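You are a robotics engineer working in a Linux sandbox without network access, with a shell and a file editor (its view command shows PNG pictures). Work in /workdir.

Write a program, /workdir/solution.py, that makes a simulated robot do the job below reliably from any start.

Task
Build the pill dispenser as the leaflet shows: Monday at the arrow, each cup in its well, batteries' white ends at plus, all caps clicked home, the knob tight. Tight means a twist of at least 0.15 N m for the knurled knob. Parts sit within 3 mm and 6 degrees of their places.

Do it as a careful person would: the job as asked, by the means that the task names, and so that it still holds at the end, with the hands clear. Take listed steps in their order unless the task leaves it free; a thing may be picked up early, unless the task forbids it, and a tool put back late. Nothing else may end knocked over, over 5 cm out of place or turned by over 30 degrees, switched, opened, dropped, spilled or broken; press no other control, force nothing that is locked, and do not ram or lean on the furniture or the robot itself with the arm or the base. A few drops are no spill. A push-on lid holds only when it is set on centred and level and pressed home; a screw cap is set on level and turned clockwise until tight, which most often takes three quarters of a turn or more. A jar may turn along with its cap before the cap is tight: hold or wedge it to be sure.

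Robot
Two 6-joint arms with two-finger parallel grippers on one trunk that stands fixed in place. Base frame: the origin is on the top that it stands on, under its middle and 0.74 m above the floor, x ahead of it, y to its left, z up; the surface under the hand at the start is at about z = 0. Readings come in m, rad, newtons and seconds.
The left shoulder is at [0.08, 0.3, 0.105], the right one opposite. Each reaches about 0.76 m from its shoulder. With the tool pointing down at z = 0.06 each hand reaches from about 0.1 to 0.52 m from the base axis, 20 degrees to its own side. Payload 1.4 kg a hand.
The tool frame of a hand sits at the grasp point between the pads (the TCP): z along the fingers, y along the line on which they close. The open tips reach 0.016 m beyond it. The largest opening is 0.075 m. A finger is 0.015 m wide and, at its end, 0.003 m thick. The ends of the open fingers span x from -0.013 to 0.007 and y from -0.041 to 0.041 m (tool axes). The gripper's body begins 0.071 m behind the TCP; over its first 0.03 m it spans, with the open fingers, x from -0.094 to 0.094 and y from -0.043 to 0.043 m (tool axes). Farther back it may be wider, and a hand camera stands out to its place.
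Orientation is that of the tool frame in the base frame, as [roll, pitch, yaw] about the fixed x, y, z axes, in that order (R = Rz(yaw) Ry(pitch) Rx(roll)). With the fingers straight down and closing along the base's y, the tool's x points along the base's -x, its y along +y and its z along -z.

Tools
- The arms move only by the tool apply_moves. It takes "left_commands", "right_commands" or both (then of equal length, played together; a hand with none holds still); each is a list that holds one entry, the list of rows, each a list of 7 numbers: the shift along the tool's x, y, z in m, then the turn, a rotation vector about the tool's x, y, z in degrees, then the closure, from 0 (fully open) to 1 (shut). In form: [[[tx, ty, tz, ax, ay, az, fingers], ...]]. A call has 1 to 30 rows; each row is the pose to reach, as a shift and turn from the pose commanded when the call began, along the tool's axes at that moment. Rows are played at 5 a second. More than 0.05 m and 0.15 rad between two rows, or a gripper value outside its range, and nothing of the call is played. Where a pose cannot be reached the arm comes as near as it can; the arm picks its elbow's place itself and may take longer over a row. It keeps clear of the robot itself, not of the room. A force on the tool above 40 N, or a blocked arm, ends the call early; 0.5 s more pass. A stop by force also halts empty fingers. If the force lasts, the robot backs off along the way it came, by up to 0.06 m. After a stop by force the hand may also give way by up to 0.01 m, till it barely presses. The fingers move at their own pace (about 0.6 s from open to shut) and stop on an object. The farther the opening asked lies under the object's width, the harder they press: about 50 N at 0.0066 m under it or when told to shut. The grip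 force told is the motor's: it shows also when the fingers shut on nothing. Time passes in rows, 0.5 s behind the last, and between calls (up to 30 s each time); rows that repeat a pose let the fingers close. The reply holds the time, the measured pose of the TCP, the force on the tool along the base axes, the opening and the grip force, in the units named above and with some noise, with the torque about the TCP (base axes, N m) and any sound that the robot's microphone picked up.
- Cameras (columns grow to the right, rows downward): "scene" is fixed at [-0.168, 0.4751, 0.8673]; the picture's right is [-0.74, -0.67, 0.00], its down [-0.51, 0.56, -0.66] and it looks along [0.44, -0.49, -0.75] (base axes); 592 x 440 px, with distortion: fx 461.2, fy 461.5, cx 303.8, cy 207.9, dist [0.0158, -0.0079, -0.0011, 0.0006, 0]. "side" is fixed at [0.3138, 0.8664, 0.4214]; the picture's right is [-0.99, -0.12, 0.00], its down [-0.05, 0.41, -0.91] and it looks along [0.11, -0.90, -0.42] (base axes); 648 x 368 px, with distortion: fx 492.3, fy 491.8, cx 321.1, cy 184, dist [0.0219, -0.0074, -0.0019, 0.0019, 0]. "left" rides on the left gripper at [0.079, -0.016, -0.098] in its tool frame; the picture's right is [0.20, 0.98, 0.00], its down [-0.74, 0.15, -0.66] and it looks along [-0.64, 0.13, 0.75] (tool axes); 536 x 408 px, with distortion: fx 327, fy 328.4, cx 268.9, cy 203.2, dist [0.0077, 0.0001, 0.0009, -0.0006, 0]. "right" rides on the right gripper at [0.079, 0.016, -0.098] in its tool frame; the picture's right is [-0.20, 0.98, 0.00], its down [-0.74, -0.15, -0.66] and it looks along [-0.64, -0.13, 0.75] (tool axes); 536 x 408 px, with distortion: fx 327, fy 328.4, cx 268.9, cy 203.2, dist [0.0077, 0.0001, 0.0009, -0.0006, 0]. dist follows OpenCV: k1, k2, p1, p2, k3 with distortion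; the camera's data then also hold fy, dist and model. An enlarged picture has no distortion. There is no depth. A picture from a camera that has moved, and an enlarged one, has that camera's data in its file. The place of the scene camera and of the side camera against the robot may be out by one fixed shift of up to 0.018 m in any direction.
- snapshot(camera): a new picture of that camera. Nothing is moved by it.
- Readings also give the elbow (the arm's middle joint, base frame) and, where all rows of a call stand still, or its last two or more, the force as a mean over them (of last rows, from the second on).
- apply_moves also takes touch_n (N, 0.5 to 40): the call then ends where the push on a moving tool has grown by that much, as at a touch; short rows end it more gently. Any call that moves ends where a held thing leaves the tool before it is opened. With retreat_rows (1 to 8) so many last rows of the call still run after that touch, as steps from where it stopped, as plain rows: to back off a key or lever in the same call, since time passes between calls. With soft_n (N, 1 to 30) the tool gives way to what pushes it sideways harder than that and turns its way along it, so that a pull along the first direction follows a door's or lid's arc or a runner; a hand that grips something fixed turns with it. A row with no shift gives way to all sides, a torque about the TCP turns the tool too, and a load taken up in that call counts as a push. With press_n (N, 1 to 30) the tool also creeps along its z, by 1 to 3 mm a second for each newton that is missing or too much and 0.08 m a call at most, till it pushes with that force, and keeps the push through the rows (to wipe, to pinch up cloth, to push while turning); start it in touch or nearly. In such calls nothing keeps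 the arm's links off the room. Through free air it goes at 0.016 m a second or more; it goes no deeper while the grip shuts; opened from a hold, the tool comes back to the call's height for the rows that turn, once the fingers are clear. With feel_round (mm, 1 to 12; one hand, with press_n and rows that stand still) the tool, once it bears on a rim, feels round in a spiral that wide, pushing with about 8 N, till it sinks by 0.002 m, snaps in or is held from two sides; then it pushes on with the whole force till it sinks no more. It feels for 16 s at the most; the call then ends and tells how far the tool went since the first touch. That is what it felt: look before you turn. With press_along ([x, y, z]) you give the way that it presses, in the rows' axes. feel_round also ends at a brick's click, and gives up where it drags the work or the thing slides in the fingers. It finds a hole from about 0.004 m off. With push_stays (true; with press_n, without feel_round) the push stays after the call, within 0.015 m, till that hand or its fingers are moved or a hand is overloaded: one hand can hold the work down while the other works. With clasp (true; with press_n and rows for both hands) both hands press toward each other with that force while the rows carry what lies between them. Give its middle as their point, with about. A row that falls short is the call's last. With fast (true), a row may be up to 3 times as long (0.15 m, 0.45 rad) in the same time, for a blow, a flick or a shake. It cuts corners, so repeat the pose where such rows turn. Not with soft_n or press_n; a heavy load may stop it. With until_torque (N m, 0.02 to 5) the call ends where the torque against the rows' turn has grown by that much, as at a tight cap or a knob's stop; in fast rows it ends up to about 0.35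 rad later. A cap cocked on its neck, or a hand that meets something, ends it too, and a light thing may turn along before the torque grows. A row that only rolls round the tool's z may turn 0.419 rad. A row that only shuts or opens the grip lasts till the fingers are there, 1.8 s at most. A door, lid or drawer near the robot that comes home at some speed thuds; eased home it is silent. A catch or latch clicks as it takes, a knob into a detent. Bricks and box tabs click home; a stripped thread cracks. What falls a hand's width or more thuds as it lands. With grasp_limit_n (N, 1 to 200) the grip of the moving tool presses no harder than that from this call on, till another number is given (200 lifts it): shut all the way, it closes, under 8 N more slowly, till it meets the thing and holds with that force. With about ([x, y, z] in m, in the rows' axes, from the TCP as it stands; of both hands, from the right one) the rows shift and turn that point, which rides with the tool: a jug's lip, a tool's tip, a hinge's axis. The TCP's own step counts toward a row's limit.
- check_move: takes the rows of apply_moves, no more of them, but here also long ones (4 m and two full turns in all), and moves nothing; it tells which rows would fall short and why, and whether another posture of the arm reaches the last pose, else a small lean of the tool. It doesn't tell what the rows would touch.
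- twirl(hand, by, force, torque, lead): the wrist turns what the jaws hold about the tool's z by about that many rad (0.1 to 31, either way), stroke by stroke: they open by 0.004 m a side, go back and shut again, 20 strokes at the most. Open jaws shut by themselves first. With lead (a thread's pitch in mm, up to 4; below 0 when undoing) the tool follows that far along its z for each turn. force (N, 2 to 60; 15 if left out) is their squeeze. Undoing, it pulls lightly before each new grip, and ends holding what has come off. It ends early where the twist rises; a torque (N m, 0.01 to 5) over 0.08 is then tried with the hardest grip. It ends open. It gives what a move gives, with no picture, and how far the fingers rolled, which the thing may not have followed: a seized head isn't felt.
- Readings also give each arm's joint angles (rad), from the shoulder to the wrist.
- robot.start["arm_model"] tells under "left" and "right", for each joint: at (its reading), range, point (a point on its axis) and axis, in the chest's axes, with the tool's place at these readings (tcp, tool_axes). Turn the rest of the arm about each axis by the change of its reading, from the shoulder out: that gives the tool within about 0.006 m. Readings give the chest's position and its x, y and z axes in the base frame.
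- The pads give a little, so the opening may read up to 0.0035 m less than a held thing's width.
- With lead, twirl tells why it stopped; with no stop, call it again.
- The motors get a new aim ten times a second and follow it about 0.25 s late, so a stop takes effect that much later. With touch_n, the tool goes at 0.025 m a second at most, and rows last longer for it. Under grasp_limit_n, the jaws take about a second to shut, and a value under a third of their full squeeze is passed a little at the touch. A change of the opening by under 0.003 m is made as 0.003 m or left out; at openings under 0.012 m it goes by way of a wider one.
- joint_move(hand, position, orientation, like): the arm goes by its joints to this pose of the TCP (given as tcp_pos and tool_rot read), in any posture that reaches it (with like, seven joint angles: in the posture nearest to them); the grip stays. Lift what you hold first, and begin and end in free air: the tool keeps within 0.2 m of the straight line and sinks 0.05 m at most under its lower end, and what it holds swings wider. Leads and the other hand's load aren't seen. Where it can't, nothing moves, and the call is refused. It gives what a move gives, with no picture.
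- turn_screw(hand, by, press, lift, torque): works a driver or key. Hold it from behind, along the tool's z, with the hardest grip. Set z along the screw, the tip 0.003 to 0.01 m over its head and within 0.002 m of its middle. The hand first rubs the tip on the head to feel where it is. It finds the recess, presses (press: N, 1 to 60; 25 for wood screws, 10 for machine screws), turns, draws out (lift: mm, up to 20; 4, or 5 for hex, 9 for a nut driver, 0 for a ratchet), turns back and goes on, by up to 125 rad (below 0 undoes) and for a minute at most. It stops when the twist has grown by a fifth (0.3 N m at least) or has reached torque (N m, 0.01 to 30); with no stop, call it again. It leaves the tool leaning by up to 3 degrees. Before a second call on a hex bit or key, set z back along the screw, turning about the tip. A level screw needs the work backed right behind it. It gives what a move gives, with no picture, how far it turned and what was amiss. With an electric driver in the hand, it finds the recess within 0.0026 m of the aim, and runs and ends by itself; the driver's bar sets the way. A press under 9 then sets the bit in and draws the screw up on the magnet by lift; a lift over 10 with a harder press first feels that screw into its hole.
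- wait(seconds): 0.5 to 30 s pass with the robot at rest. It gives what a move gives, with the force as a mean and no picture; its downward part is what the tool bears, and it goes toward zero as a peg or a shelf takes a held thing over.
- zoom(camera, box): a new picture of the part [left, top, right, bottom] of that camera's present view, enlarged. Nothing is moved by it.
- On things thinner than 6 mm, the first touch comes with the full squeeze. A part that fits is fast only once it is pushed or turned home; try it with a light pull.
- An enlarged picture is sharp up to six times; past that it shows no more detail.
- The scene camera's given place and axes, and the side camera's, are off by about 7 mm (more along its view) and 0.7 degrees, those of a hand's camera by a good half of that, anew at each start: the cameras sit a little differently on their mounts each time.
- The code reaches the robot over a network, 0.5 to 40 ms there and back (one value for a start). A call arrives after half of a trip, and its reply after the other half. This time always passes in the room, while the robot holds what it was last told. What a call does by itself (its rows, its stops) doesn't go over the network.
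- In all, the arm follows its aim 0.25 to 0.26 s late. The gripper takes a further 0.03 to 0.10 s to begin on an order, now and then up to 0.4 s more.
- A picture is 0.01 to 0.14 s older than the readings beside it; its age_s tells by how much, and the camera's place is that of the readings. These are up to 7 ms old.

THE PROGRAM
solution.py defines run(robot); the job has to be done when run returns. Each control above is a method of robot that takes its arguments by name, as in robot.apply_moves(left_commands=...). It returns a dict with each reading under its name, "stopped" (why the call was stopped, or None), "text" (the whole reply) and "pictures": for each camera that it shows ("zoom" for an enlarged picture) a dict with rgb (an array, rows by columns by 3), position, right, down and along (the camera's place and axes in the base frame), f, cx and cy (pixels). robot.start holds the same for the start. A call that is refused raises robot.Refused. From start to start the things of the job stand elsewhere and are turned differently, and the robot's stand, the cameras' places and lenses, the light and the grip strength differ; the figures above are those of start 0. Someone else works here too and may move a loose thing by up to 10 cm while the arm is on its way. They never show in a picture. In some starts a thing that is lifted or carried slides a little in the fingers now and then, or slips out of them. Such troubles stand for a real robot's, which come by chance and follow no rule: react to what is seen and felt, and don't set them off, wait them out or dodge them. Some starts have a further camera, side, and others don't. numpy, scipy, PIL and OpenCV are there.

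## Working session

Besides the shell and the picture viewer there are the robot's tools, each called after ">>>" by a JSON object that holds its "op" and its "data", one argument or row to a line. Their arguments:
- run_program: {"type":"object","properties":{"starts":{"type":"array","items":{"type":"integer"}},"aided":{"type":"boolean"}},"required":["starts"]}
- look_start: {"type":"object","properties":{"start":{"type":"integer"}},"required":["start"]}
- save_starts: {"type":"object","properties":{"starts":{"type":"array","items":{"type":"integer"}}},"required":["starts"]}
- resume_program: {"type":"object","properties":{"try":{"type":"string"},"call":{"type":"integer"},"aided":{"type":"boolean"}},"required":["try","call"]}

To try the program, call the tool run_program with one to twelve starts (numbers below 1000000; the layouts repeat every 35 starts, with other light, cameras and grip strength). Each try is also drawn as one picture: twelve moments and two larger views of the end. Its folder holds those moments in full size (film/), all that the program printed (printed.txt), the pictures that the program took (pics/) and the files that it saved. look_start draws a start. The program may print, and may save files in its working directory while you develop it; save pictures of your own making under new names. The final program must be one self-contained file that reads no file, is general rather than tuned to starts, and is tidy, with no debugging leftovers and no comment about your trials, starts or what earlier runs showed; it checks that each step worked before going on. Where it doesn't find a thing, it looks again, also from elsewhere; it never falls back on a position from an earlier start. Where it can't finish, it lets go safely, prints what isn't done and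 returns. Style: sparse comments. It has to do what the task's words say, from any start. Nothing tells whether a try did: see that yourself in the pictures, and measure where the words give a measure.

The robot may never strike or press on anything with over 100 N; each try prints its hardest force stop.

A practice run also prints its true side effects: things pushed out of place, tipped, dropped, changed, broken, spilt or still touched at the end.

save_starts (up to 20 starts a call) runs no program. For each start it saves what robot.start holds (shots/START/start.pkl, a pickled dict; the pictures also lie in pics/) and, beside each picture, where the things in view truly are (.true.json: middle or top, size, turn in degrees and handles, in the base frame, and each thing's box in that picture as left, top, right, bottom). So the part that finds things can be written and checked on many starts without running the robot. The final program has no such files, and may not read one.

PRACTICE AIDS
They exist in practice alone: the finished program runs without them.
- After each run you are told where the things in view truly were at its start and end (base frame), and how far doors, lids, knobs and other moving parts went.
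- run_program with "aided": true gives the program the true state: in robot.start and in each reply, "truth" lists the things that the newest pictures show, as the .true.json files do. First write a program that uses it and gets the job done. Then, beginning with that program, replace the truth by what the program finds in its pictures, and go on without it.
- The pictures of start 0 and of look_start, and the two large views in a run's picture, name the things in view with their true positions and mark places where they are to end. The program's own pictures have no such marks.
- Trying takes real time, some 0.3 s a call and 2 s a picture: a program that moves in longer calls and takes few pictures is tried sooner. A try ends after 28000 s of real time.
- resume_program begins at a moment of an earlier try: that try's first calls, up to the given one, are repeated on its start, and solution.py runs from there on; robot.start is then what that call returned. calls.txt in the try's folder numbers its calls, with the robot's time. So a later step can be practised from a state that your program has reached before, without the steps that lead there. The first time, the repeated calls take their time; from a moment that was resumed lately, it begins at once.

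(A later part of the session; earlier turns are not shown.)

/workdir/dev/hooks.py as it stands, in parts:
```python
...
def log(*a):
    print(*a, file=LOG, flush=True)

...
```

>>> {"op": "run_program", "data": {
  "starts": [0,1,2,5,6,8,13,15,16,20],
  "aided": true
}}

```text
start 0: the program ran to its end; ended at 646 s after 562 calls; force stops 0; side effects: none; picture: runs/024_start0/film.png
truly, at the start (base frame, m): dispenser base middle [0.36, -0.08, 0.05], turned -90.0 degrees; monday dose cup middle [0.221, -0.29, 0.016], turned 18.0 degrees; tuesday dose cup middle [0.146, -0.115, 0.016], turned -148.0 degrees; wednesday dose cup middle [0.205, -0.412, 0.016], turned 9.0 degrees; thursday dose cup middle [0.369, -0.247, 0.016], turned -166.0 degrees; friday dose cup middle [0.142, -0.291, 0.016], turned -119.0 degrees; saturday dose cup middle [0.316, -0.409, 0.016], turned -12.0 degrees; sunday dose cup middle [0.199, -0.237, 0.016], turned -107.0 degrees; cup wheel middle [0.415, 0.145, 0.015], turned -50.0 degrees; dispenser cover middle [0.493, -0.46, 0.029], turned -97.0 degrees; cover washer middle [0.447, -0.222, 0.013], turned -119.0 degrees; dispenser battery middle [0.179, 0.205, 0.007], turned -22.0 degrees; dispenser battery middle [0.573, 0.308, 0.007], turned -62.0 degrees; battery hatch middle [0.255, 0.165, 0.011], turned -90.0 degrees; alarm lens middle [0.295, 0.334, 0.012], turned -140.0 degrees; window lid middle [0.149, 0.037, 0.012], turned -173.0 degrees
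truly, at the end (base frame, m): dispenser base middle [0.36, -0.08, 0.05], turned -90.0 degrees; monday dose cup middle [0.344, -0.08, 0.05], turned 139.0 degrees; tuesday dose cup middle [0.366, -0.124, 0.05], turned -90.0 degrees; wednesday dose cup middle [0.412, -0.134, 0.05], turned 109.0 degrees; thursday dose cup middle [0.369, -0.247, 0.016], turned -166.0 degrees; friday dose cup middle [0.142, -0.291, 0.016], turned -119.0 degrees; saturday dose cup middle [0.412, -0.026, 0.05], turned 18.0 degrees; sunday dose cup middle [0.366, -0.037, 0.05], turned -147.0 degrees; cup wheel middle [0.4, -0.08, 0.045], turned -90.0 degrees; dispenser cover middle [0.493, -0.46, 0.029], turned -97.0 degrees; cover washer middle [0.447, -0.222, 0.013], turned -119.0 degrees; dispenser battery middle [0.249, -0.045, 0.037], turned -90.0 degrees; dispenser battery middle [0.278, -0.045, 0.037], turned -90.0 degrees; battery hatch middle [0.264, -0.045, 0.038], turned -90.0 degrees; alarm lens middle [0.278, -0.131, 0.04], turned 60.0 degrees; window lid middle [0.149, 0.037, 0.012], turned -173.0 degrees
CRASH

start 1: the program ran to its end; ended at 434 s after 256 calls; force stops 0; side effects: none; picture: runs/024_start1/film.png
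truly, at the start (base frame, m): dispenser base middle [0.349, 0.111, 0.05], turned -86.0 degrees; monday dose cup middle [0.316, -0.125, 0.016], turned -79.0 degrees; tuesday dose cup middle [0.13, -0.012, 0.016], turned 58.0 degrees; wednesday dose cup middle [0.217, -0.091, 0.016], turned -120.0 degrees; thursday dose cup middle [0.381, -0.035, 0.016], turned -106.0 degrees; friday dose cup middle [0.162, -0.098, 0.016], turned -84.0 degrees; saturday dose cup middle [0.221, -0.219, 0.016], turned 143.0 degrees; sunday dose cup middle [0.32, -0.057, 0.016], turned 101.0 degrees; cup wheel middle [0.407, 0.377, 0.015], turned -67.0 degrees; dispenser cover middle [0.521, -0.225, 0.029], turned -28.0 degrees; cover washer middle [0.458, -0.027, 0.013], turned -95.0 degrees; dispenser battery middle [0.14, 0.088, 0.007], turned 110.0 degrees; dispenser battery middle [0.181, 0.579, 0.007], turned 55.0 degrees; battery hatch middle [0.25, 0.386, 0.011], turned -12.0 degrees; alarm lens middle [0.172, 0.306, 0.012], turned -86.0 degrees; window lid middle [0.186, 0.485, 0.012], turned -72.0 degrees
truly, at the end (base frame, m): dispenser base middle [0.349, 0.111, 0.05], turned -86.0 degrees; monday dose cup middle [0.316, -0.125, 0.016], turned -79.0 degrees; tuesday dose cup middle [0.13, -0.012, 0.016], turned 58.0 degrees; wednesday dose cup middle [0.217, -0.091, 0.016], turned -120.0 degrees; friday dose cup middle [0.162, -0.098, 0.016], turned -84.0 degrees; saturday dose cup middle [0.221, -0.219, 0.016], turned 143.0 degrees; sunday dose cup middle [0.32, -0.057, 0.016], turned 101.0 degrees; cup wheel middle [0.407, 0.377, 0.015], turned -67.0 degrees; dispenser cover middle [0.521, -0.225, 0.029], turned -28.0 degrees; cover washer middle [0.458, -0.027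, 0.013], turned -95.0 degrees; dispenser battery middle [0.237, 0.139, 0.037], turned -86.0 degrees; dispenser battery middle [0.266, 0.141, 0.037], turned -86.0 degrees; battery hatch middle [0.25, 0.386, 0.011], turned -12.0 degrees; alarm lens middle [0.172, 0.306, 0.012], turned -86.0 degrees; window lid middle [0.186, 0.485, 0.012], turned -72.0 degrees; knurled knob middle [0.432, 0.585, 0.01], turned -126.0 degrees
CRASH

start 2: the program ran to its end; ended at 449 s after 363 calls; force stops 0; side effects: none; picture: runs/024_start2/film.png
truly, at the start (base frame, m): dispenser base middle [0.362, 0.113, 0.05], turned -90.0 degrees; monday dose cup middle [0.362, -0.109, 0.016], turned -101.0 degrees; tuesday dose cup middle [0.191, -0.054, 0.016], turned -100.0 degrees; wednesday dose cup middle [0.232, -0.192, 0.016], turned 167.0 degrees; thursday dose cup middle [0.298, -0.089, 0.016], turned -97.0 degrees; friday dose cup middle [0.296, -0.179, 0.016], turned -127.0 degrees; saturday dose cup middle [0.24, -0.292, 0.016], turned -161.0 degrees; sunday dose cup middle [0.273, -0.015, 0.016], turned 24.0 degrees; cup wheel middle [0.405, 0.365, 0.015], turned -43.0 degrees; dispenser cover middle [0.512, -0.248, 0.029], turned 15.0 degrees; cover washer middle [0.426, -0.051, 0.013], turned -79.0 degrees; dispenser battery middle [0.125, 0.053, 0.007], turned -27.0 degrees; dispenser battery middle [0.132, -0.075, 0.007], turned 43.0 degrees; battery hatch middle [0.157, 0.159, 0.011], turned -123.0 degrees; alarm lens middle [0.09, 0.452, 0.012], turned -77.0 degrees; window lid middle [0.238, 0.314, 0.012], turned 14.0 degrees
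truly, at the end (base frame, m): dispenser base middle [0.362, 0.113, 0.05], turned -90.0 degrees; monday dose cup middle [0.362, -0.109, 0.016], turned -101.0 degrees; tuesday dose cup middle [0.191, -0.054, 0.016], turned -100.0 degrees; wednesday dose cup middle [0.232, -0.192, 0.016], turned 167.0 degrees; thursday dose cup middle [0.298, -0.089, 0.016], turned -97.0 degrees; friday dose cup middle [0.296, -0.179, 0.016], turned -127.0 degrees; saturday dose cup middle [0.24, -0.292, 0.016], turned -161.0 degrees; sunday dose cup middle [0.273, -0.015, 0.016], turned 24.0 degrees; cup wheel middle [0.401, 0.114, 0.045], turned -90.0 degrees; dispenser cover middle [0.512, -0.248, 0.029], turned 15.0 degrees; dispenser battery middle [0.251, 0.15, 0.038], turned -90.0 degrees; dispenser battery middle [0.28, 0.15, 0.037], turned -90.0 degrees; battery hatch middle [0.266, 0.15, 0.038], turned -90.0 degrees; alarm lens middle [0.28, 0.064, 0.04], turned 113.0 degrees; window lid middle [0.238, 0.314, 0.012], turned 14.0 degrees; knurled knob middle [0.475, 0.544, 0.01], turned -133.0 degrees
CRASH

start 5: the program ran to its end; ended at 450 s after 331 calls; force stops 0; side effects: none; picture: runs/024_start5/film.png
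truly, at the start (base frame, m): dispenser base middle [0.339, -0.184, 0.05], turned -84.0 degrees; monday dose cup middle [0.236, -0.411, 0.016], turned -46.0 degrees; tuesday dose cup middle [0.146, -0.277, 0.016], turned -104.0 degrees; wednesday dose cup middle [0.128, -0.441, 0.016], turned -58.0 degrees; thursday dose cup middle [0.367, -0.369, 0.016], turned -87.0 degrees; friday dose cup middle [0.202, -0.355, 0.016], turned -11.0 degrees; saturday dose cup middle [0.287, -0.538, 0.016], turned -129.0 degrees; sunday dose cup middle [0.302, -0.353, 0.016], turned -91.0 degrees; cup wheel middle [0.398, 0.043, 0.015], turned 179.0 degrees; dispenser cover middle [0.466, -0.544, 0.029], turned 90.0 degrees; cover washer middle [0.434, -0.372, 0.013], turned -70.0 degrees; dispenser battery middle [0.255, 0.034, 0.007], turned 179.0 degrees; dispenser battery middle [0.089, 0.118, 0.007], turned -154.0 degrees; battery hatch middle [0.118, -0.071, 0.011], turned 162.0 degrees; alarm lens middle [0.321, 0.179, 0.012], turned -36.0 degrees; window lid middle [0.312, 0.283, 0.012], turned -122.0 degrees
truly, at the end (base frame, m): dispenser base middle [0.339, -0.183, 0.05], turned -84.0 degrees; monday dose cup middle [0.236, -0.411, 0.016], turned -46.0 degrees; tuesday dose cup middle [0.146, -0.277, 0.016], turned -104.0 degrees; wednesday dose cup middle [0.4, -0.23, 0.05], turned -18.0 degrees; thursday dose cup middle [0.367, -0.369, 0.016], turned -87.0 degrees; friday dose cup middle [0.202, -0.355, 0.016], turned -11.0 degrees; saturday dose cup middle [0.287, -0.538, 0.016], turned -129.0 degrees; sunday dose cup middle [0.302, -0.353, 0.016], turned -91.0 degrees; cup wheel middle [0.379, -0.179, 0.045], turned -81.0 degrees; dispenser cover middle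 [0.466, -0.544, 0.029], turned 90.0 degrees; cover washer middle [0.434, -0.372, 0.013], turned -70.0 degrees; dispenser battery middle [0.226, -0.159, 0.037], turned -83.0 degrees; dispenser battery middle [0.254, -0.156, 0.037], turned -84.0 degrees; battery hatch middle [0.24, -0.158, 0.038], turned 96.0 degrees; alarm lens middle [0.263, -0.242, 0.04], turned -153.0 degrees; window lid middle [0.312, 0.283, 0.012], turned -122.0 degrees
CRASH

start 6: the program ran to its end; ended at 340 s after 176 calls; force stops 0; side effects: none; picture: runs/024_start6/film.png
truly, at the start (base frame, m): dispenser base middle [0.36, -0.072, 0.05], turned -92.0 degrees; monday dose cup middle [0.338, -0.351, 0.016], turned -166.0 degrees; tuesday dose cup middle [0.221, -0.295, 0.016], turned 70.0 degrees; wednesday dose cup middle [0.231, -0.476, 0.016], turned 87.0 degrees; thursday dose cup middle [0.374, -0.247, 0.016], turned -80.0 degrees; friday dose cup middle [0.247, -0.385, 0.016], turned 27.0 degrees; saturday dose cup middle [0.354, -0.453, 0.016], turned 174.0 degrees; sunday dose cup middle [0.306, -0.255, 0.016], turned 98.0 degrees; cup wheel middle [0.372, 0.155, 0.015], turned -103.0 degrees; dispenser cover middle [0.536, -0.395, 0.029], turned 109.0 degrees; cover washer middle [0.451, -0.216, 0.013], turned -92.0 degrees; dispenser battery middle [0.228, 0.089, 0.007], turned -178.0 degrees; dispenser battery middle [0.183, -0.145, 0.007], turned 123.0 degrees; battery hatch middle [0.131, 0.016, 0.011], turned -97.0 degrees; alarm lens middle [0.143, 0.256, 0.012], turned -46.0 degrees; window lid middle [0.125, 0.163, 0.012], turned -27.0 degrees
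truly, at the end (base frame, m): dispenser base middle [0.36, -0.071, 0.05], turned -92.0 degrees; monday dose cup middle [0.338, -0.351, 0.016], turned -166.0 degrees; tuesday dose cup middle [0.221, -0.295, 0.016], turned 70.0 degrees; wednesday dose cup middle [0.231, -0.476, 0.016], turned 87.0 degrees; thursday dose cup middle [0.374, -0.247, 0.016], turned -80.0 degrees; friday dose cup middle [0.247, -0.385, 0.016], turned 27.0 degrees; saturday dose cup middle [0.354, -0.453, 0.016], turned 174.0 degrees; sunday dose cup middle [0.306, -0.255, 0.016], turned 98.0 degrees; cup wheel middle [0.372, 0.155, 0.015], turned -103.0 degrees; dispenser cover middle [0.536, -0.395, 0.029], turned 109.0 degrees; cover washer middle [0.451, -0.216, 0.013], turned -92.0 degrees; dispenser battery middle [0.28, -0.032, 0.037], turned -92.0 degrees; battery hatch middle [0.131, 0.016, 0.011], turned -97.0 degrees; alarm lens middle [0.143, 0.256, 0.012], turned -46.0 degrees; window lid middle [0.125, 0.163, 0.012], turned -27.0 degrees; knurled knob middle [0.41, 0.331, 0.01], turned -6.0 degrees
CRASH

start 8: the program ran to its end; ended at 685 s after 654 calls; force stops 0; side effects: none; picture: runs/024_start8/film.png
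truly, at the start (base frame, m): dispenser base middle [0.36, 0.12, 0.05], turned -90.0 degrees; monday dose cup middle [0.251, -0.086, 0.016], turned -9.0 degrees; tuesday dose cup middle [0.303, -0.072, 0.016], turned 85.0 degrees; wednesday dose cup middle [0.347, -0.226, 0.016], turned -122.0 degrees; thursday dose cup middle [0.408, -0.096, 0.016], turned 44.0 degrees; friday dose cup middle [0.144, -0.082, 0.016], turned -164.0 degrees; saturday dose cup middle [0.29, -0.166, 0.016], turned 48.0 degrees; sunday dose cup middle [0.364, -0.005, 0.016], turned -84.0 degrees; cup wheel middle [0.399, 0.342, 0.015], turned -50.0 degrees; dispenser cover middle [0.506, -0.253, 0.029], turned -23.0 degrees; cover washer middle [0.474, -0.03, 0.013], turned -85.0 degrees; dispenser battery middle [0.29, 0.527, 0.007], turned 65.0 degrees; dispenser battery middle [0.142, 0.042, 0.007], turned 173.0 degrees; battery hatch middle [0.21, 0.353, 0.011], turned -30.0 degrees; alarm lens middle [0.13, 0.483, 0.012], turned -79.0 degrees; window lid middle [0.136, 0.152, 0.012], turned 43.0 degrees
truly, at the end (base frame, m): dispenser base middle [0.36, 0.12, 0.05], turned -90.0 degrees; monday dose cup middle [0.345, 0.119, 0.05], turned 42.0 degrees; tuesday dose cup middle [0.366, 0.076, 0.05], turned 55.0 degrees; wednesday dose cup middle [0.413, 0.066, 0.05], turned -1.0 degrees; thursday dose cup middle [0.451, 0.095, 0.05], turned 72.0 degrees; friday dose cup middle [0.45, 0.144, 0.05], turned -102.0 degrees; saturday dose cup middle [0.412, 0.174, 0.05], turned 110.0 degrees; sunday dose cup middle [0.365, 0.163, 0.05], turned -74.0 degrees; cup wheel middle [0.4, 0.12, 0.045], turned -90.0 degrees; dispenser cover middle [0.393, 0.12, 0.057], turned -90.0 degrees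; cover washer middle [0.474, -0.03, 0.013], turned -85.0 degrees; dispenser battery middle [0.278, 0.156, 0.037], turned -90.0 degrees; dispenser battery middle [0.249, 0.156, 0.037], turned -90.0 degrees; battery hatch middle [0.264, 0.156, 0.038], turned -90.0 degrees; alarm lens middle [0.278, 0.07, 0.04], turned 131.0 degrees; window lid middle [0.136, 0.152, 0.012], turned 43.0 degrees
CRASH

start 13: the program ran to its end; ended at 453 s after 351 calls; force stops 0; side effects: none; picture: runs/024_start13/film.png
truly, at the start (base frame, m): dispenser base middle [0.36, -0.08, 0.05], turned -90.0 degrees; monday dose cup middle [0.238, -0.347, 0.016], turned -80.0 degrees; tuesday dose cup middle [0.163, -0.284, 0.016], turned -6.0 degrees; wednesday dose cup middle [0.11, -0.439, 0.016], turned -73.0 degrees; thursday dose cup middle [0.383, -0.227, 0.016], turned 161.0 degrees; friday dose cup middle [0.231, -0.233, 0.016], turned -58.0 degrees; saturday dose cup middle [0.234, -0.401, 0.016], turned -67.0 degrees; sunday dose cup middle [0.328, -0.236, 0.016], turned -166.0 degrees; cup wheel middle [0.374, 0.161, 0.015], turned -81.0 degrees; dispenser cover middle [0.498, -0.461, 0.029], turned 51.0 degrees; cover washer middle [0.478, -0.239, 0.013], turned -111.0 degrees; dispenser battery middle [0.115, 0.066, 0.007], turned -54.0 degrees; dispenser battery middle [0.147, -0.085, 0.007], turned 38.0 degrees; battery hatch middle [0.171, 0.192, 0.011], turned -176.0 degrees; alarm lens middle [0.338, 0.345, 0.012], turned 177.0 degrees; window lid middle [0.14, -0.007, 0.012], turned -43.0 degrees
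truly, at the end (base frame, m): dispenser base middle [0.36, -0.08, 0.05], turned -90.0 degrees; monday dose cup middle [0.238, -0.347, 0.016], turned -80.0 degrees; tuesday dose cup middle [0.163, -0.284, 0.016], turned -6.0 degrees; wednesday dose cup middle [0.413, -0.135, 0.05], turned 77.0 degrees; thursday dose cup middle [0.383, -0.227, 0.016], turned 161.0 degrees; friday dose cup middle [0.231, -0.233, 0.016], turned -58.0 degrees; saturday dose cup middle [0.234, -0.401, 0.016], turned -67.0 degrees; sunday dose cup middle [0.328, -0.236, 0.016], turned -166.0 degrees; cup wheel middle [0.4, -0.08, 0.045], turned -90.0 degrees; dispenser cover middle [0.498, -0.461, 0.029], turned 51.0 degrees; cover washer middle [0.478, -0.239, 0.013], turned -111.0 degrees; dispenser battery middle [0.249, -0.044, 0.037], turned -90.0 degrees; dispenser battery middle [0.278, -0.044, 0.037], turned -90.0 degrees; battery hatch middle [0.264, -0.044, 0.038], turned 90.0 degrees; alarm lens middle [0.278, -0.13, 0.04], turned 16.0 degrees; window lid middle [0.14, -0.007, 0.012], turned -43.0 degrees
CRASH

start 15: the program ran to its end; ended at 490 s after 325 calls; force stops 0; side effects: none; picture: runs/024_start15/film.png
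truly, at the start (base frame, m): dispenser base middle [0.322, -0.332, 0.05], turned -92.0 degrees; monday dose cup middle [0.25, -0.63, 0.016], turned 125.0 degrees; tuesday dose cup middle [0.202, -0.517, 0.016], turned 114.0 degrees; wednesday dose cup middle [0.194, -0.728, 0.016], turned 85.0 degrees; thursday dose cup middle [0.333, -0.539, 0.016], turned -131.0 degrees; friday dose cup middle [0.025, -0.467, 0.016], turned -5.0 degrees; saturday dose cup middle [0.313, -0.747, 0.016], turned 78.0 degrees; sunday dose cup middle [0.282, -0.461, 0.016], turned -7.0 degrees; cup wheel middle [0.339, -0.095, 0.015], turned 177.0 degrees; dispenser cover middle [0.493, -0.709, 0.029], turned 4.0 degrees; cover washer middle [0.424, -0.488, 0.013], turned -92.0 degrees; dispenser battery middle [0.138, -0.411, 0.007], turned 26.0 degrees; dispenser battery middle [0.142, 0.041, 0.007], turned -124.0 degrees; battery hatch middle [0.172, -0.055, 0.011], turned 170.0 degrees; alarm lens middle [0.324, 0.076, 0.012], turned 101.0 degrees; window lid middle [0.132, -0.137, 0.012], turned -6.0 degrees
truly, at the end (base frame, m): dispenser base middle [0.322, -0.332, 0.05], turned -92.0 degrees; wednesday dose cup middle [0.194, -0.728, 0.016], turned 85.0 degrees; thursday dose cup middle [0.333, -0.539, 0.016], turned -131.0 degrees; friday dose cup middle [0.025, -0.467, 0.016], turned -5.0 degrees; saturday dose cup middle [0.313, -0.747, 0.016], turned 78.0 degrees; sunday dose cup middle [0.282, -0.461, 0.016], turned -7.0 degrees; cup wheel middle [0.339, -0.095, 0.015], turned 177.0 degrees; dispenser cover middle [0.493, -0.709, 0.029], turned 4.0 degrees; cover washer middle [0.424, -0.488, 0.013], turned -92.0 degrees; dispenser battery middle [0.241, -0.293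, 0.038], turned -91.0 degrees; dispenser battery middle [0.212, -0.292, 0.037], turned -92.0 degrees; battery hatch middle [0.171, -0.054, 0.011], turned 167.0 degrees; alarm lens middle [0.238, -0.379, 0.04], turned 19.0 degrees; window lid middle [0.132, -0.137, 0.012], turned -6.0 degrees; knurled knob middle [0.267, 0.045, 0.01], turned 57.0 degrees; worn walker wheel middle [0.197, 0.427, 0.017], turned -70.0 degrees
CRASH

start 16: the program ran to its end; ended at 1240 s after 1042 calls; force stops 0; side effects: none; picture: runs/024_start16/film.png
truly, at the start (base frame, m): dispenser base middle [0.367, 0.035, 0.05], turned -94.0 degrees; monday dose cup middle [0.309, -0.231, 0.016], turned -89.0 degrees; tuesday dose cup middle [0.1, -0.085, 0.016], turned -16.0 degrees; wednesday dose cup middle [0.217, -0.356, 0.016], turned -95.0 degrees; thursday dose cup middle [0.397, -0.102, 0.016], turned -124.0 degrees; friday dose cup middle [0.228, -0.217, 0.016], turned 164.0 degrees; saturday dose cup middle [0.209, -0.306, 0.016], turned -73.0 degrees; sunday dose cup middle [0.182, 0.008, 0.016], turned -39.0 degrees; cup wheel middle [0.365, 0.259, 0.015], turned -174.0 degrees; dispenser cover middle [0.519, -0.335, 0.029], turned 136.0 degrees; cover washer middle [0.46, -0.107, 0.013], turned -82.0 degrees; dispenser battery middle [0.122, 0.054, 0.007], turned -101.0 degrees; dispenser battery middle [0.452, 0.472, 0.007], turned 10.0 degrees; battery hatch middle [0.178, 0.419, 0.011], turned -102.0 degrees; alarm lens middle [0.172, -0.052, 0.012], turned -59.0 degrees; window lid middle [0.309, 0.402, 0.012], turned 133.0 degrees
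truly, at the end (base frame, m): dispenser base middle [0.367, 0.036, 0.05], turned -94.0 degrees; monday dose cup middle [0.352, 0.037, 0.05], turned -3.0 degrees; tuesday dose cup middle [0.369, -0.008, 0.05], turned 30.0 degrees; wednesday dose cup middle [0.415, -0.022, 0.05], turned 21.0 degrees; thursday dose cup middle [0.456, 0.005, 0.05], turned -129.0 degrees; friday dose cup middle [0.459, 0.053, 0.05], turned -179.0 degrees; saturday dose cup middle [0.424, 0.087, 0.05], turned -77.0 degrees; sunday dose cup middle [0.376, 0.079, 0.05], turned -52.0 degrees; cup wheel middle [0.407, 0.033, 0.045], turned -94.0 degrees; dispenser cover middle [0.401, 0.034, 0.057], turned -93.0 degrees; cover washer middle [0.407, 0.033, 0.087], turned -66.0 degrees; dispenser battery middle [0.288, 0.077, 0.037], turned -94.0 degrees; dispenser battery middle [0.259, 0.079, 0.037], turned -93.0 degrees; battery hatch middle [0.274, 0.078, 0.038], turned 86.0 degrees; alarm lens middle [0.282, -0.009, 0.04], turned -31.0 degrees; window lid middle [0.352, 0.037, 0.082], turned 88.0 degrees

start 20: the program ran to its end; ended at 1272 s after 1041 calls; force stops 0; side effects: none; picture: runs/024_start20/film.png
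truly, at the start (base frame, m): dispenser base middle [0.371, -0.019, 0.05], turned -92.0 degrees; monday dose cup middle [0.376, -0.247, 0.016], turned -122.0 degrees; tuesday dose cup middle [0.191, -0.252, 0.016], turned -81.0 degrees; wednesday dose cup middle [0.246, -0.462, 0.016], turned -161.0 degrees; thursday dose cup middle [0.284, -0.181, 0.016], turned -28.0 degrees; friday dose cup middle [0.101, -0.14, 0.016], turned -156.0 degrees; saturday dose cup middle [0.295, -0.314, 0.016], turned -47.0 degrees; sunday dose cup middle [0.179, -0.058, 0.016], turned -84.0 degrees; cup wheel middle [0.413, 0.201, 0.015], turned 80.0 degrees; dispenser cover middle [0.561, -0.372, 0.029], turned -36.0 degrees; cover washer middle [0.487, -0.15, 0.013], turned -89.0 degrees; dispenser battery middle [0.276, 0.161, 0.007], turned 122.0 degrees; dispenser battery middle [0.18, -0.121, 0.007], turned 93.0 degrees; battery hatch middle [0.284, 0.378, 0.011], turned 55.0 degrees; alarm lens middle [0.205, 0.214, 0.012], turned -26.0 degrees; window lid middle [0.448, 0.353, 0.012], turned 16.0 degrees
truly, at the end (base frame, m): dispenser base middle [0.372, -0.018, 0.05], turned -92.0 degrees; monday dose cup middle [0.356, -0.015, 0.05], turned -61.0 degrees; tuesday dose cup middle [0.374, -0.06, 0.05], turned -4.0 degrees; wednesday dose cup middle [0.42, -0.074, 0.05], turned -126.0 degrees; thursday dose cup middle [0.46, -0.047, 0.05], turned 77.0 degrees; friday dose cup middle [0.463, 0.001, 0.05], turned -108.0 degrees; saturday dose cup middle [0.427, 0.034, 0.05], turned -91.0 degrees; sunday dose cup middle [0.38, 0.026, 0.05], turned -108.0 degrees; cup wheel middle [0.411, -0.019, 0.045], turned -94.0 degrees; dispenser cover middle [0.405, -0.02,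 0.057], turned -92.0 degrees; cover washer middle [0.412, -0.02, 0.087], turned -74.0 degrees; dispenser battery middle [0.291, 0.021, 0.037], turned -93.0 degrees; dispenser battery middle [0.263, 0.022, 0.037], turned -92.0 degrees; battery hatch middle [0.277, 0.021, 0.038], turned -92.0 degrees; alarm lens middle [0.288, -0.065, 0.04], turned -99.0 degrees; window lid middle [0.356, -0.018, 0.082], turned -1.0 degrees
```

```bash
cd /workdir; cat > dev/why.sh <<'E'
#!/bin/bash
# usage: why.sh RUNPREFIX
for d in /workdir/runs/$1_*; do echo "=== $(basename $d) $(grep -c '^== state' $d/log.txt) states"; grep "^!!" $d/log.txt | sed 's/persist>//; s/fit_in>//; s/ call [0-9]*//; s/>g>/>/g' | uniq -c | cut -c1-170; grep -A30 "^Traceback" $d/log.txt | grep -v "^ *\^\|^$" | tail -1 | cut -c1-150; done
E
chmod +x dev/why.sh; dev/why.sh 024
```

```text
=== 024_start0 11 states
      1 !! Trouble('something is in the way') fetch>grasp>approach
      6 !! Trouble('stopped on the way') fetch>grasp>travel
<run_path>.Trouble: stopped on the way
=== 024_start1 3 states
      6 !! Trouble('something is in the way') fetch>grasp>approach
<run_path>.Trouble: something is in the way
=== 024_start13 7 states
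      1 !! Lost('the battery hatch is not where it was') fetch>grasp>sight_part
      1 !! Trouble('something is in the way') insert>approach
      5 !! Trouble('something is in the way') fetch>grasp>approach
      1 !! Trouble('stopped on the way') fetch>grasp>travel
<run_path>.Trouble: stopped on the way
=== 024_start15 4 states
      1 !! Trouble('something is in the way') fetch>grasp>approach
      5 !! Trouble('missed the battery hatch') fetch>grasp>shut
<run_path>.Trouble: missed the battery hatch
=== 024_start16 17 states
      5 !! Lost('the Thursday cup is not where it was') fetch>grasp>sight_part
      1 !! Lost('the washer stand is not where it was') fetch>grasp>sight_part
=== 024_start2 6 states
      1 !! Trouble('something is in the way') insert>approach
      6 !! Trouble('something is in the way') fetch>grasp>approach
<run_path>.Trouble: something is in the way
=== 024_start20 17 states
      3 !! NoWay('out of reach') fetch>grasp>approach>lower>glide>follow>follow
      1 !! Lost('the Friday cup is not where it was') fetch>grasp>sight_part
      1 !! Trouble('something is in the way') insert>approach
=== 024_start5 7 states
      1 !! Lost('the battery is not where it was') fetch>grasp>sight_part
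      1 !! Lost('the cup wheel is not where it was') fetch>grasp>sight_part
      6 !! Trouble('stopped on the way') fetch>grasp>travel
<run_path>.Trouble: stopped on the way
=== 024_start6 3 states
      1 !! Trouble('something is in the way') fetch>grasp>approach
      5 !! Trouble('stopped on the way') fetch>grasp>travel
<run_path>.Trouble: stopped on the way
=== 024_start8 14 states
      1 !! Lost('the Sunday cup is not where it was') fetch>grasp>sight_part
      1 !! Lost('the Thursday cup is not where it was') fetch>grasp>sight_part
      1 !! NoWay('out of reach') fetch>grasp>approach>lower>glide>follow>follow
<run_path>.NoWay: out of reach
```

```bash
cd /workdir; wc -l src/*.py dev/*.py; cat src/50_arm.py
```

```text
   120 src/10_geom.py
   151 src/20_solids.py
   161 src/30_parts.py
   247 src/40_vision.py
   222 src/50_arm.py
   249 src/60_plan.py
   147 src/70_watch.py
   181 src/75_search.py
   240 src/80_job.py
    49 dev/ba0.py
   114 dev/base0.py
    16 dev/basemodel.py
    15 dev/benches.py
     1 dev/cfg.py
    31 dev/e1.py
    35 dev/e2.py
    41 dev/e3.py
    21 dev/e4.py
    55 dev/fake.py
    65 dev/hooks.py
    31 dev/k0.py
     9 dev/lay.py
    92 dev/lib.py
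    14 dev/mont.py
     8 dev/names.py
     2 dev/pack.py
    19 dev/plan_test.py
    14 dev/rec.py
    15 dev/t.py
    34 dev/t1.py
     7 dev/t2.py
    21 dev/t3.py
    25 dev/t4.py
    17 dev/t5.py
     4 dev/t6.py
    47 dev/t7.py
     8 dev/t8.py
    44 dev/trace.py
    18 dev/truthmap.py
    25 dev/util.py
    16 dev/vdata.py
    17 dev/x1.py
     9 dev/x10.py
    23 dev/x11.py
   114 dev/x2.py
    32 dev/x3.py
    25 dev/x4.py
    20 dev/x5.py
    18 dev/x6.py
    24 dev/x7.py
    21 dev/x8.py
    31 dev/x9.py
  2965 total
# ---------------------------------------------------------------- the arms

FLIP = np.diag([-1.0, 1.0, -1.0])
WRIST = np.array([0.044, 0.0, 0.1663])
LOW = np.array([-2.583, -1.535, 0.4, -1.535, 0.6, -2.059])
HIGH = np.array([3.019, 2.059, 3.0, 1.535, 2.55, 2.059])
UPPER, FORE, FORE_UP, LINK = 0.264, np.hypot(0.245, 0.06), np.arctan2(0.06, 0.245), 0.074
OPEN = 0.075
STIFFNESS = np.array([80, 80, 80, 10, 10, 10])  # of the joints, in N m per rad

# Joint offsets, the sag of two wrist joints, a shift of the whole arm and a last tweak of the camera's mount
USUAL = np.r_[np.zeros(6), -5.2 * DEG, -10 * DEG, np.zeros(9)]
SPREAD = np.r_[np.array([0.8, 0.6, 0.6, 3.5, 3, 2, 1.2, 2.5]) * DEG, [25 * MM] * 3, [0.4 * MM] * 3, [0.35 * DEG] * 3]

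# Balls (x, y, z, radius) round one finger, y from its pad, and round the rest of the hand
FINGER = np.array([(1, 2, 12, 5), (-4, 2, 8, 5), (2, 2.5, 4, 6), (-10, 2.5, -2, 7), (1, 3, -8, 8), (-21, 4, -15, 9),
                   (0, 6, -26, 11), (-35, 7, -28, 13), (-58, 9, -42, 16), (-85, 9, -51, 16), (-28, 9, -48, 16),
                   (0, 9, -48, 16)]) * MM
PALM = np.array([(x, y, -72, 26) for x in (-80, -44, -6) for y in (-26, 26)]
                + [(-44, 0, -105, 42), (-44, 0, -145, 46), (86, 0, -104, 36), (35, 0, -112, 24)]) * MM
FINGER_HULL = np.array([(x, y, z) for xs, ys, z in (((-7, 5), (-0.5, 4), 17), ((-31, 9), (-0.5, 10), -20),
                                                    ((-100, 14), (-0.5, 24), -55)) for x in xs for y in ys]) * MM


def tool(p, yaw=0.0, tilt=0.0):
    """The tool at p, pointing down but for a tilt toward the heading `yaw`."""
    return frame(rz(yaw) @ ry(-np.asarray(tilt, float)) @ FLIP, p)


def skeleton(side, q):
    """The places of the shoulder, the elbow, the forearm's two ends and the wrist, and the tool's pose."""
    q = np.moveaxis(q, -1, 0)
    slope, pitch = q[1] + q[2] - np.pi / 2, q[1] + q[2] + q[3] - np.pi
    r = np.cumsum(vector(0.02, UPPER * np.sin(q[1]), 0.06 * np.sin(slope), 0.245 * np.cos(slope), -LINK * np.sin(pitch)), -1)
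    z = np.cumsum(vector(0.105, UPPER * np.cos(q[1]), 0.06 * np.cos(slope), -0.245 * np.sin(slope), -LINK * np.cos(pitch)), -1)
    heading = -side * q[0]
    joints = vector(0.06 + r * np.cos(heading)[..., None], 0.3 * side + r * np.sin(heading)[..., None], z)
    R = rz(heading) @ ry(pitch) @ rx(side * (q[4] - np.pi / 2)) @ rz(side * q[5]) @ FLIP
    return joints, frame(R, joints[..., 4, :] + R @ WRIST)


def solve(side, T):
    """The joint angles for a pose of the tool; nan where it is too far."""
    x, y, z = np.moveaxis(apply(T, -WRIST) - [0.06, 0.3 * side, 0.105], -1, 0)
    heading = np.arctan2(y, x)
    M = rz(-heading) @ T[..., :3, :3] @ FLIP
    pitch, lean = np.arctan2(M[..., 0, 2], M[..., 2, 2]), -np.arcsin(np.clip(M[..., 1, 2], -1, 1))
    r, z = np.hypot(x, y) - 0.02 + LINK * np.sin(pitch), z + LINK * np.cos(pitch)
    with np.errstate(invalid='ignore'):
        bend = np.arccos((r * r + z * z - UPPER ** 2 - FORE ** 2) / (2 * UPPER * FORE))
    shoulder = np.arctan2(r, z) - np.arctan2(FORE * np.sin(bend), UPPER + FORE * np.cos(bend))
    return vector(-side * heading, shoulder, bend + FORE_UP, pitch + np.pi - shoulder - bend - FORE_UP,
                  np.pi / 2 + side * lean, side * np.arctan2(M[..., 1, 0], M[..., 1, 1]))


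class Arm:
    """One arm with its camera. Joint angles are always as read; poses are true ones, as far as `bias` knows them."""

    def __init__(self, robot, hand):
        self.robot, self.hand, self.side = robot, hand, 1 if hand == 'left' else -1
        self.foot = np.array([0.06, 0.3 * self.side, 0.0])
        self.bias, self.closure = USUAL.copy(), 0.0
        self.load = self.grip = self.choice = None
        self.finger_views, self.clicks = [], 0
        self.lag = np.array([[3, 9, 7, 5, 3, 4], [2, 7, 7, 6, 2, 2]]) * 0.001
        self.take(robot.start)
        self.command = self.reading
        self.lens = robot.start['pictures'].get(hand) or robot.snapshot(camera=hand)['pictures'][hand]
        self.nominal_mount = self.finger_mount = inv(self.reading) @ camera_of(self.lens)
        self.bias[8:11] -= self.drift(self.bias)

    def take(self, reply):
        R = Rotation.from_euler('xyz', reply[self.hand + '_tool_rot']).as_matrix()
        self.reading = frame(R, reply[self.hand + '_tcp_pos'])
        self.q, self.gap = solve(self.side, self.reading), reply[self.hand + '_finger_gap']

    def bend(self, q, bias):
        """By how much the true joint angles differ from those read."""
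        joints, T = skeleton(self.side, q)
        heading, pitch = -self.side * q[..., 0], q[..., 1:4].sum(-1) - np.pi
        weight = apply(T, np.array([-0.03, 0, -0.11]))
        axes = rz(heading)[..., 1], self.side * (rz(heading) @ ry(pitch))[..., 0]
        levers = weight + 0.44 * joints[..., 4, :] - 1.44 * joints[..., 3, :], weight - joints[..., 4, :]
        sag = [np.cross(axis, lever)[..., 2] for axis, lever in zip(axes, levers)]
        return bias[:6] + vector(0, 0, 0, bias[6] * sag[0], bias[7] * sag[1], 0)

    def pose_at(self, q, bias=None):
        bias = self.bias if bias is None else bias
        return shift(*bias[8:11]) @ skeleton(self.side, q + self.bend(q, bias))[1]

    def drift(self, bias):
        """The error of the TCP's reading straight ahead of the arm, where it is known to be small."""
        ahead = tool(self.foot + [0.336, 0, 0.12])
        return (self.pose_at(solve(self.side, ahead), bias) - ahead)[:3, 3]

    def joints_for(self, T):
        q = solve(self.side, shift(*-self.bias[8:11]) @ T)
        return q - self.bend(q - self.bias[:6], self.bias)

    def room(self, q):
        """How far the joints are from their ends."""
        both = np.stack([q, q + self.bias[:6]])
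        return np.nan_to_num(np.minimum(both - LOW, HIGH - both).min((0, -1)), nan=-1)

    def heading(self, p):
        return np.arctan2(p[..., 1] - self.foot[1], p[..., 0] - self.foot[0])

    @property
    def pose(self):
        return self.pose_at(self.q)

    def mount(self, bias=None):
        return nudged(np.eye(4), (self.bias if bias is None else bias)[11:]) @ self.finger_mount

    def find_fingers(self, picture):
        """Learns where the camera sits on the hand from the open fingers in its pictures."""
        self.finger_views.append(View(picture, self.nominal_mount))
        fingers, doubt = finger_model(self.gap), leeway(np.eye(4), self.nominal_mount, [3] * 3, [0.3] * 3)
        fit = Fit(self.finger_views, fingers, np.eye(4), doubt, reach=24)
        fit = Fit(self.finger_views, fingers, np.eye(4), doubt, reach=8, start=fit.T)
        self.finger_mount = inv(fit.T) @ self.nominal_mount

    def balls(self, q, gap, load=None):
        """Centres and radii of balls round the fingers, the rest of the hand, the arm and the load's balls."""
        joints, T = skeleton(self.side, q + self.bend(q, self.bias))
        finger = FINGER + [0, gap / 2, 0, 0]
        hand = np.concatenate([finger, finger * [1, -1, 1, 1], PALM] + ([] if load is None else [load]))
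        steps = np.array([0.4, 0.7, 1, 2, 2.25, 2.5, 2.75, 3, 4])
        links = np.maximum(1 - abs(steps[:, None] - np.arange(5)), 0) @ joints
        radii = np.array([42, 42, 56, 50, 42, 40, 42, 52, 56]) * MM
        return np.concatenate([apply(T, hand[:, :3]), links], -2) + self.bias[8:11], np.r_[hand[:, 3], radii]

    def play(self, path, gap=None, **options):
        """Runs through rows of joint angles."""
        if gap is not None:
            self.closure = float(np.clip(1 - gap / OPEN, 0, 1))
        poses = skeleton(self.side, np.asarray(path))[1]
        for batch in np.split(poses, range(30, len(poses), 30)):
            steps = between(np.eye(4), inv(self.command) @ batch) * np.repeat([1, 1 / DEG], 3)
            rows = np.c_[steps, np.full(len(steps), self.closure)].tolist()
            reply = self.robot.apply_moves(**{self.hand + '_commands': [rows]}, **options)
            self.take(reply)
            self.clicks += any(sound in reply['text'].partition('heard')[2] for sound in ('snap', 'click'))
            self.cut_short = bool(reply['stopped']) or 'out of reach' in reply['text']
            self.command = self.reading if self.cut_short else batch[-1]
            if self.load and self.gap < self.load.width - 6 * MM:
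                part, self.load = self.load, None
                part.place = levelled(self.pose @ self.grip)
                raise Lost(part)
            if self.cut_short:
                break

    @property
    def aim(self):
        return solve(self.side, self.command)

    def rows_to(self, goal, start=None, step=0.042):
        """Rows along a straight line in joint space, none longer than a row may be."""
        start = self.aim if start is None else start
        fine = skeleton(self.side, np.linspace(start, goal, 25))[1]
        moves = between(fine[:-1], fine[1:])
        count = int(24 * max(norm(moves[:, :3]).max() / step, norm(moves[:, 3:]).max() / 0.135)) + 1
        return np.linspace(start, goal, count + 1)[1:]

    def follow(self, poses, free=False, force=0.0, **options):
        """Runs through true poses, each joint's aim led by as much as its friction makes it trail."""
        path = self.joints_for(np.asarray(poses))
        if not (self.room(path) > -0.02).all():
            raise NoWay('out of reach')
        way = np.clip(np.diff(path, axis=0, prepend=[self.q]) / 0.001, -1, 1)
        which = (way > 0).astype(int), np.arange(6)
        aims = path + way * self.lag[which] + self.give(path, force)
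        self.play(np.concatenate([self.rows_to(aim, before) for aim, before in zip(aims, [self.aim, *aims])]), **options)
        if free and not self.cut_short:
            last = which[0][-1], which[1]
            self.lag[last] = np.clip(self.lag[last] + 0.5 * way[-1] * (path[-1] - self.q), -0.003, 0.018)

    def glide(self, T, step=0.015, **options):
        """Moves the tool straight to T; returns by how much the pads are short of it."""
        move = between(self.pose, T)
        count = int(max(norm(move[:3]) / step, norm(move[3:]) / 0.1)) + 1
        self.follow(nudged(self.pose, np.arange(1, count + 1)[:, None] / count * move), **options)
        return apply(T, PINCH) - apply(self.pose, PINCH)

    def give(self, q, force):
        """How far the soft joints must be aimed past q for the pads to push straight down with that force."""
        height = lambda q: apply(skeleton(self.side, q)[1], PINCH)[..., 2]
        return -force * (height(q[..., None, :] + 1e-4 * np.eye(6)) - height(q)[..., None]) / 1e-4 / STIFFNESS

    def push(self, force):
        """Presses straight down from where the tool is, and eases off again."""
        start, give = self.q, self.give(self.q, force)
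        give += np.clip(give / 0.01, -1, 1) * self.lag.mean(0)
        self.play(start + give * np.minimum(np.linspace(0.2, 1.3, 7), 1)[:, None])
        self.play(np.linspace(self.aim, self.q, 4)[1:])

    def set_gap(self, gap, **options):
        self.play([self.aim], gap, **options)

    def view(self, points=None):
        """A picture from the hand's camera, enlarged to just hold these points."""
        size = np.array(self.lens['rgb'].shape[1::-1])
        low, high = np.zeros(2), size
        if points is not None:
            pixels = np.clip(Camera(self.lens, self.pose @ self.mount()).pixel(points), 0, size)
            span = size * np.clip((np.ptp(pixels, axis=0) / size).max(), 0.25, 1)
            low = np.clip((pixels.min(0) + pixels.max(0) - span) / 2, 0, size - span)
            high = low + span
        corners = np.r_[low, high].round().astype(int).tolist()
        return self.view_of(self.robot.zoom(camera=self.hand, box=corners)['pictures']['zoom'])

    def view_of(self, picture):
        self.reading = camera_of(picture) @ inv(self.nominal_mount)
        self.q = solve(self.side, self.reading)
        view = View(picture, self.pose @ self.mount())
        view.q, view.hand = self.q, self.pose
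        for s, part in itertools.product((-1, 1), (np.s_[:8], np.s_[4:])):
            view.hide(apply(self.pose, (FINGER_HULL[part] + [0, self.gap / 2, 0]) * [1, s, 1]), 1.2 * MM)
        view.hide(apply(self.pose, np.array(list(itertools.product((-95, 8), (-70, 70), (-54, -75)))) * MM), 1.2 * MM)
        return view
```

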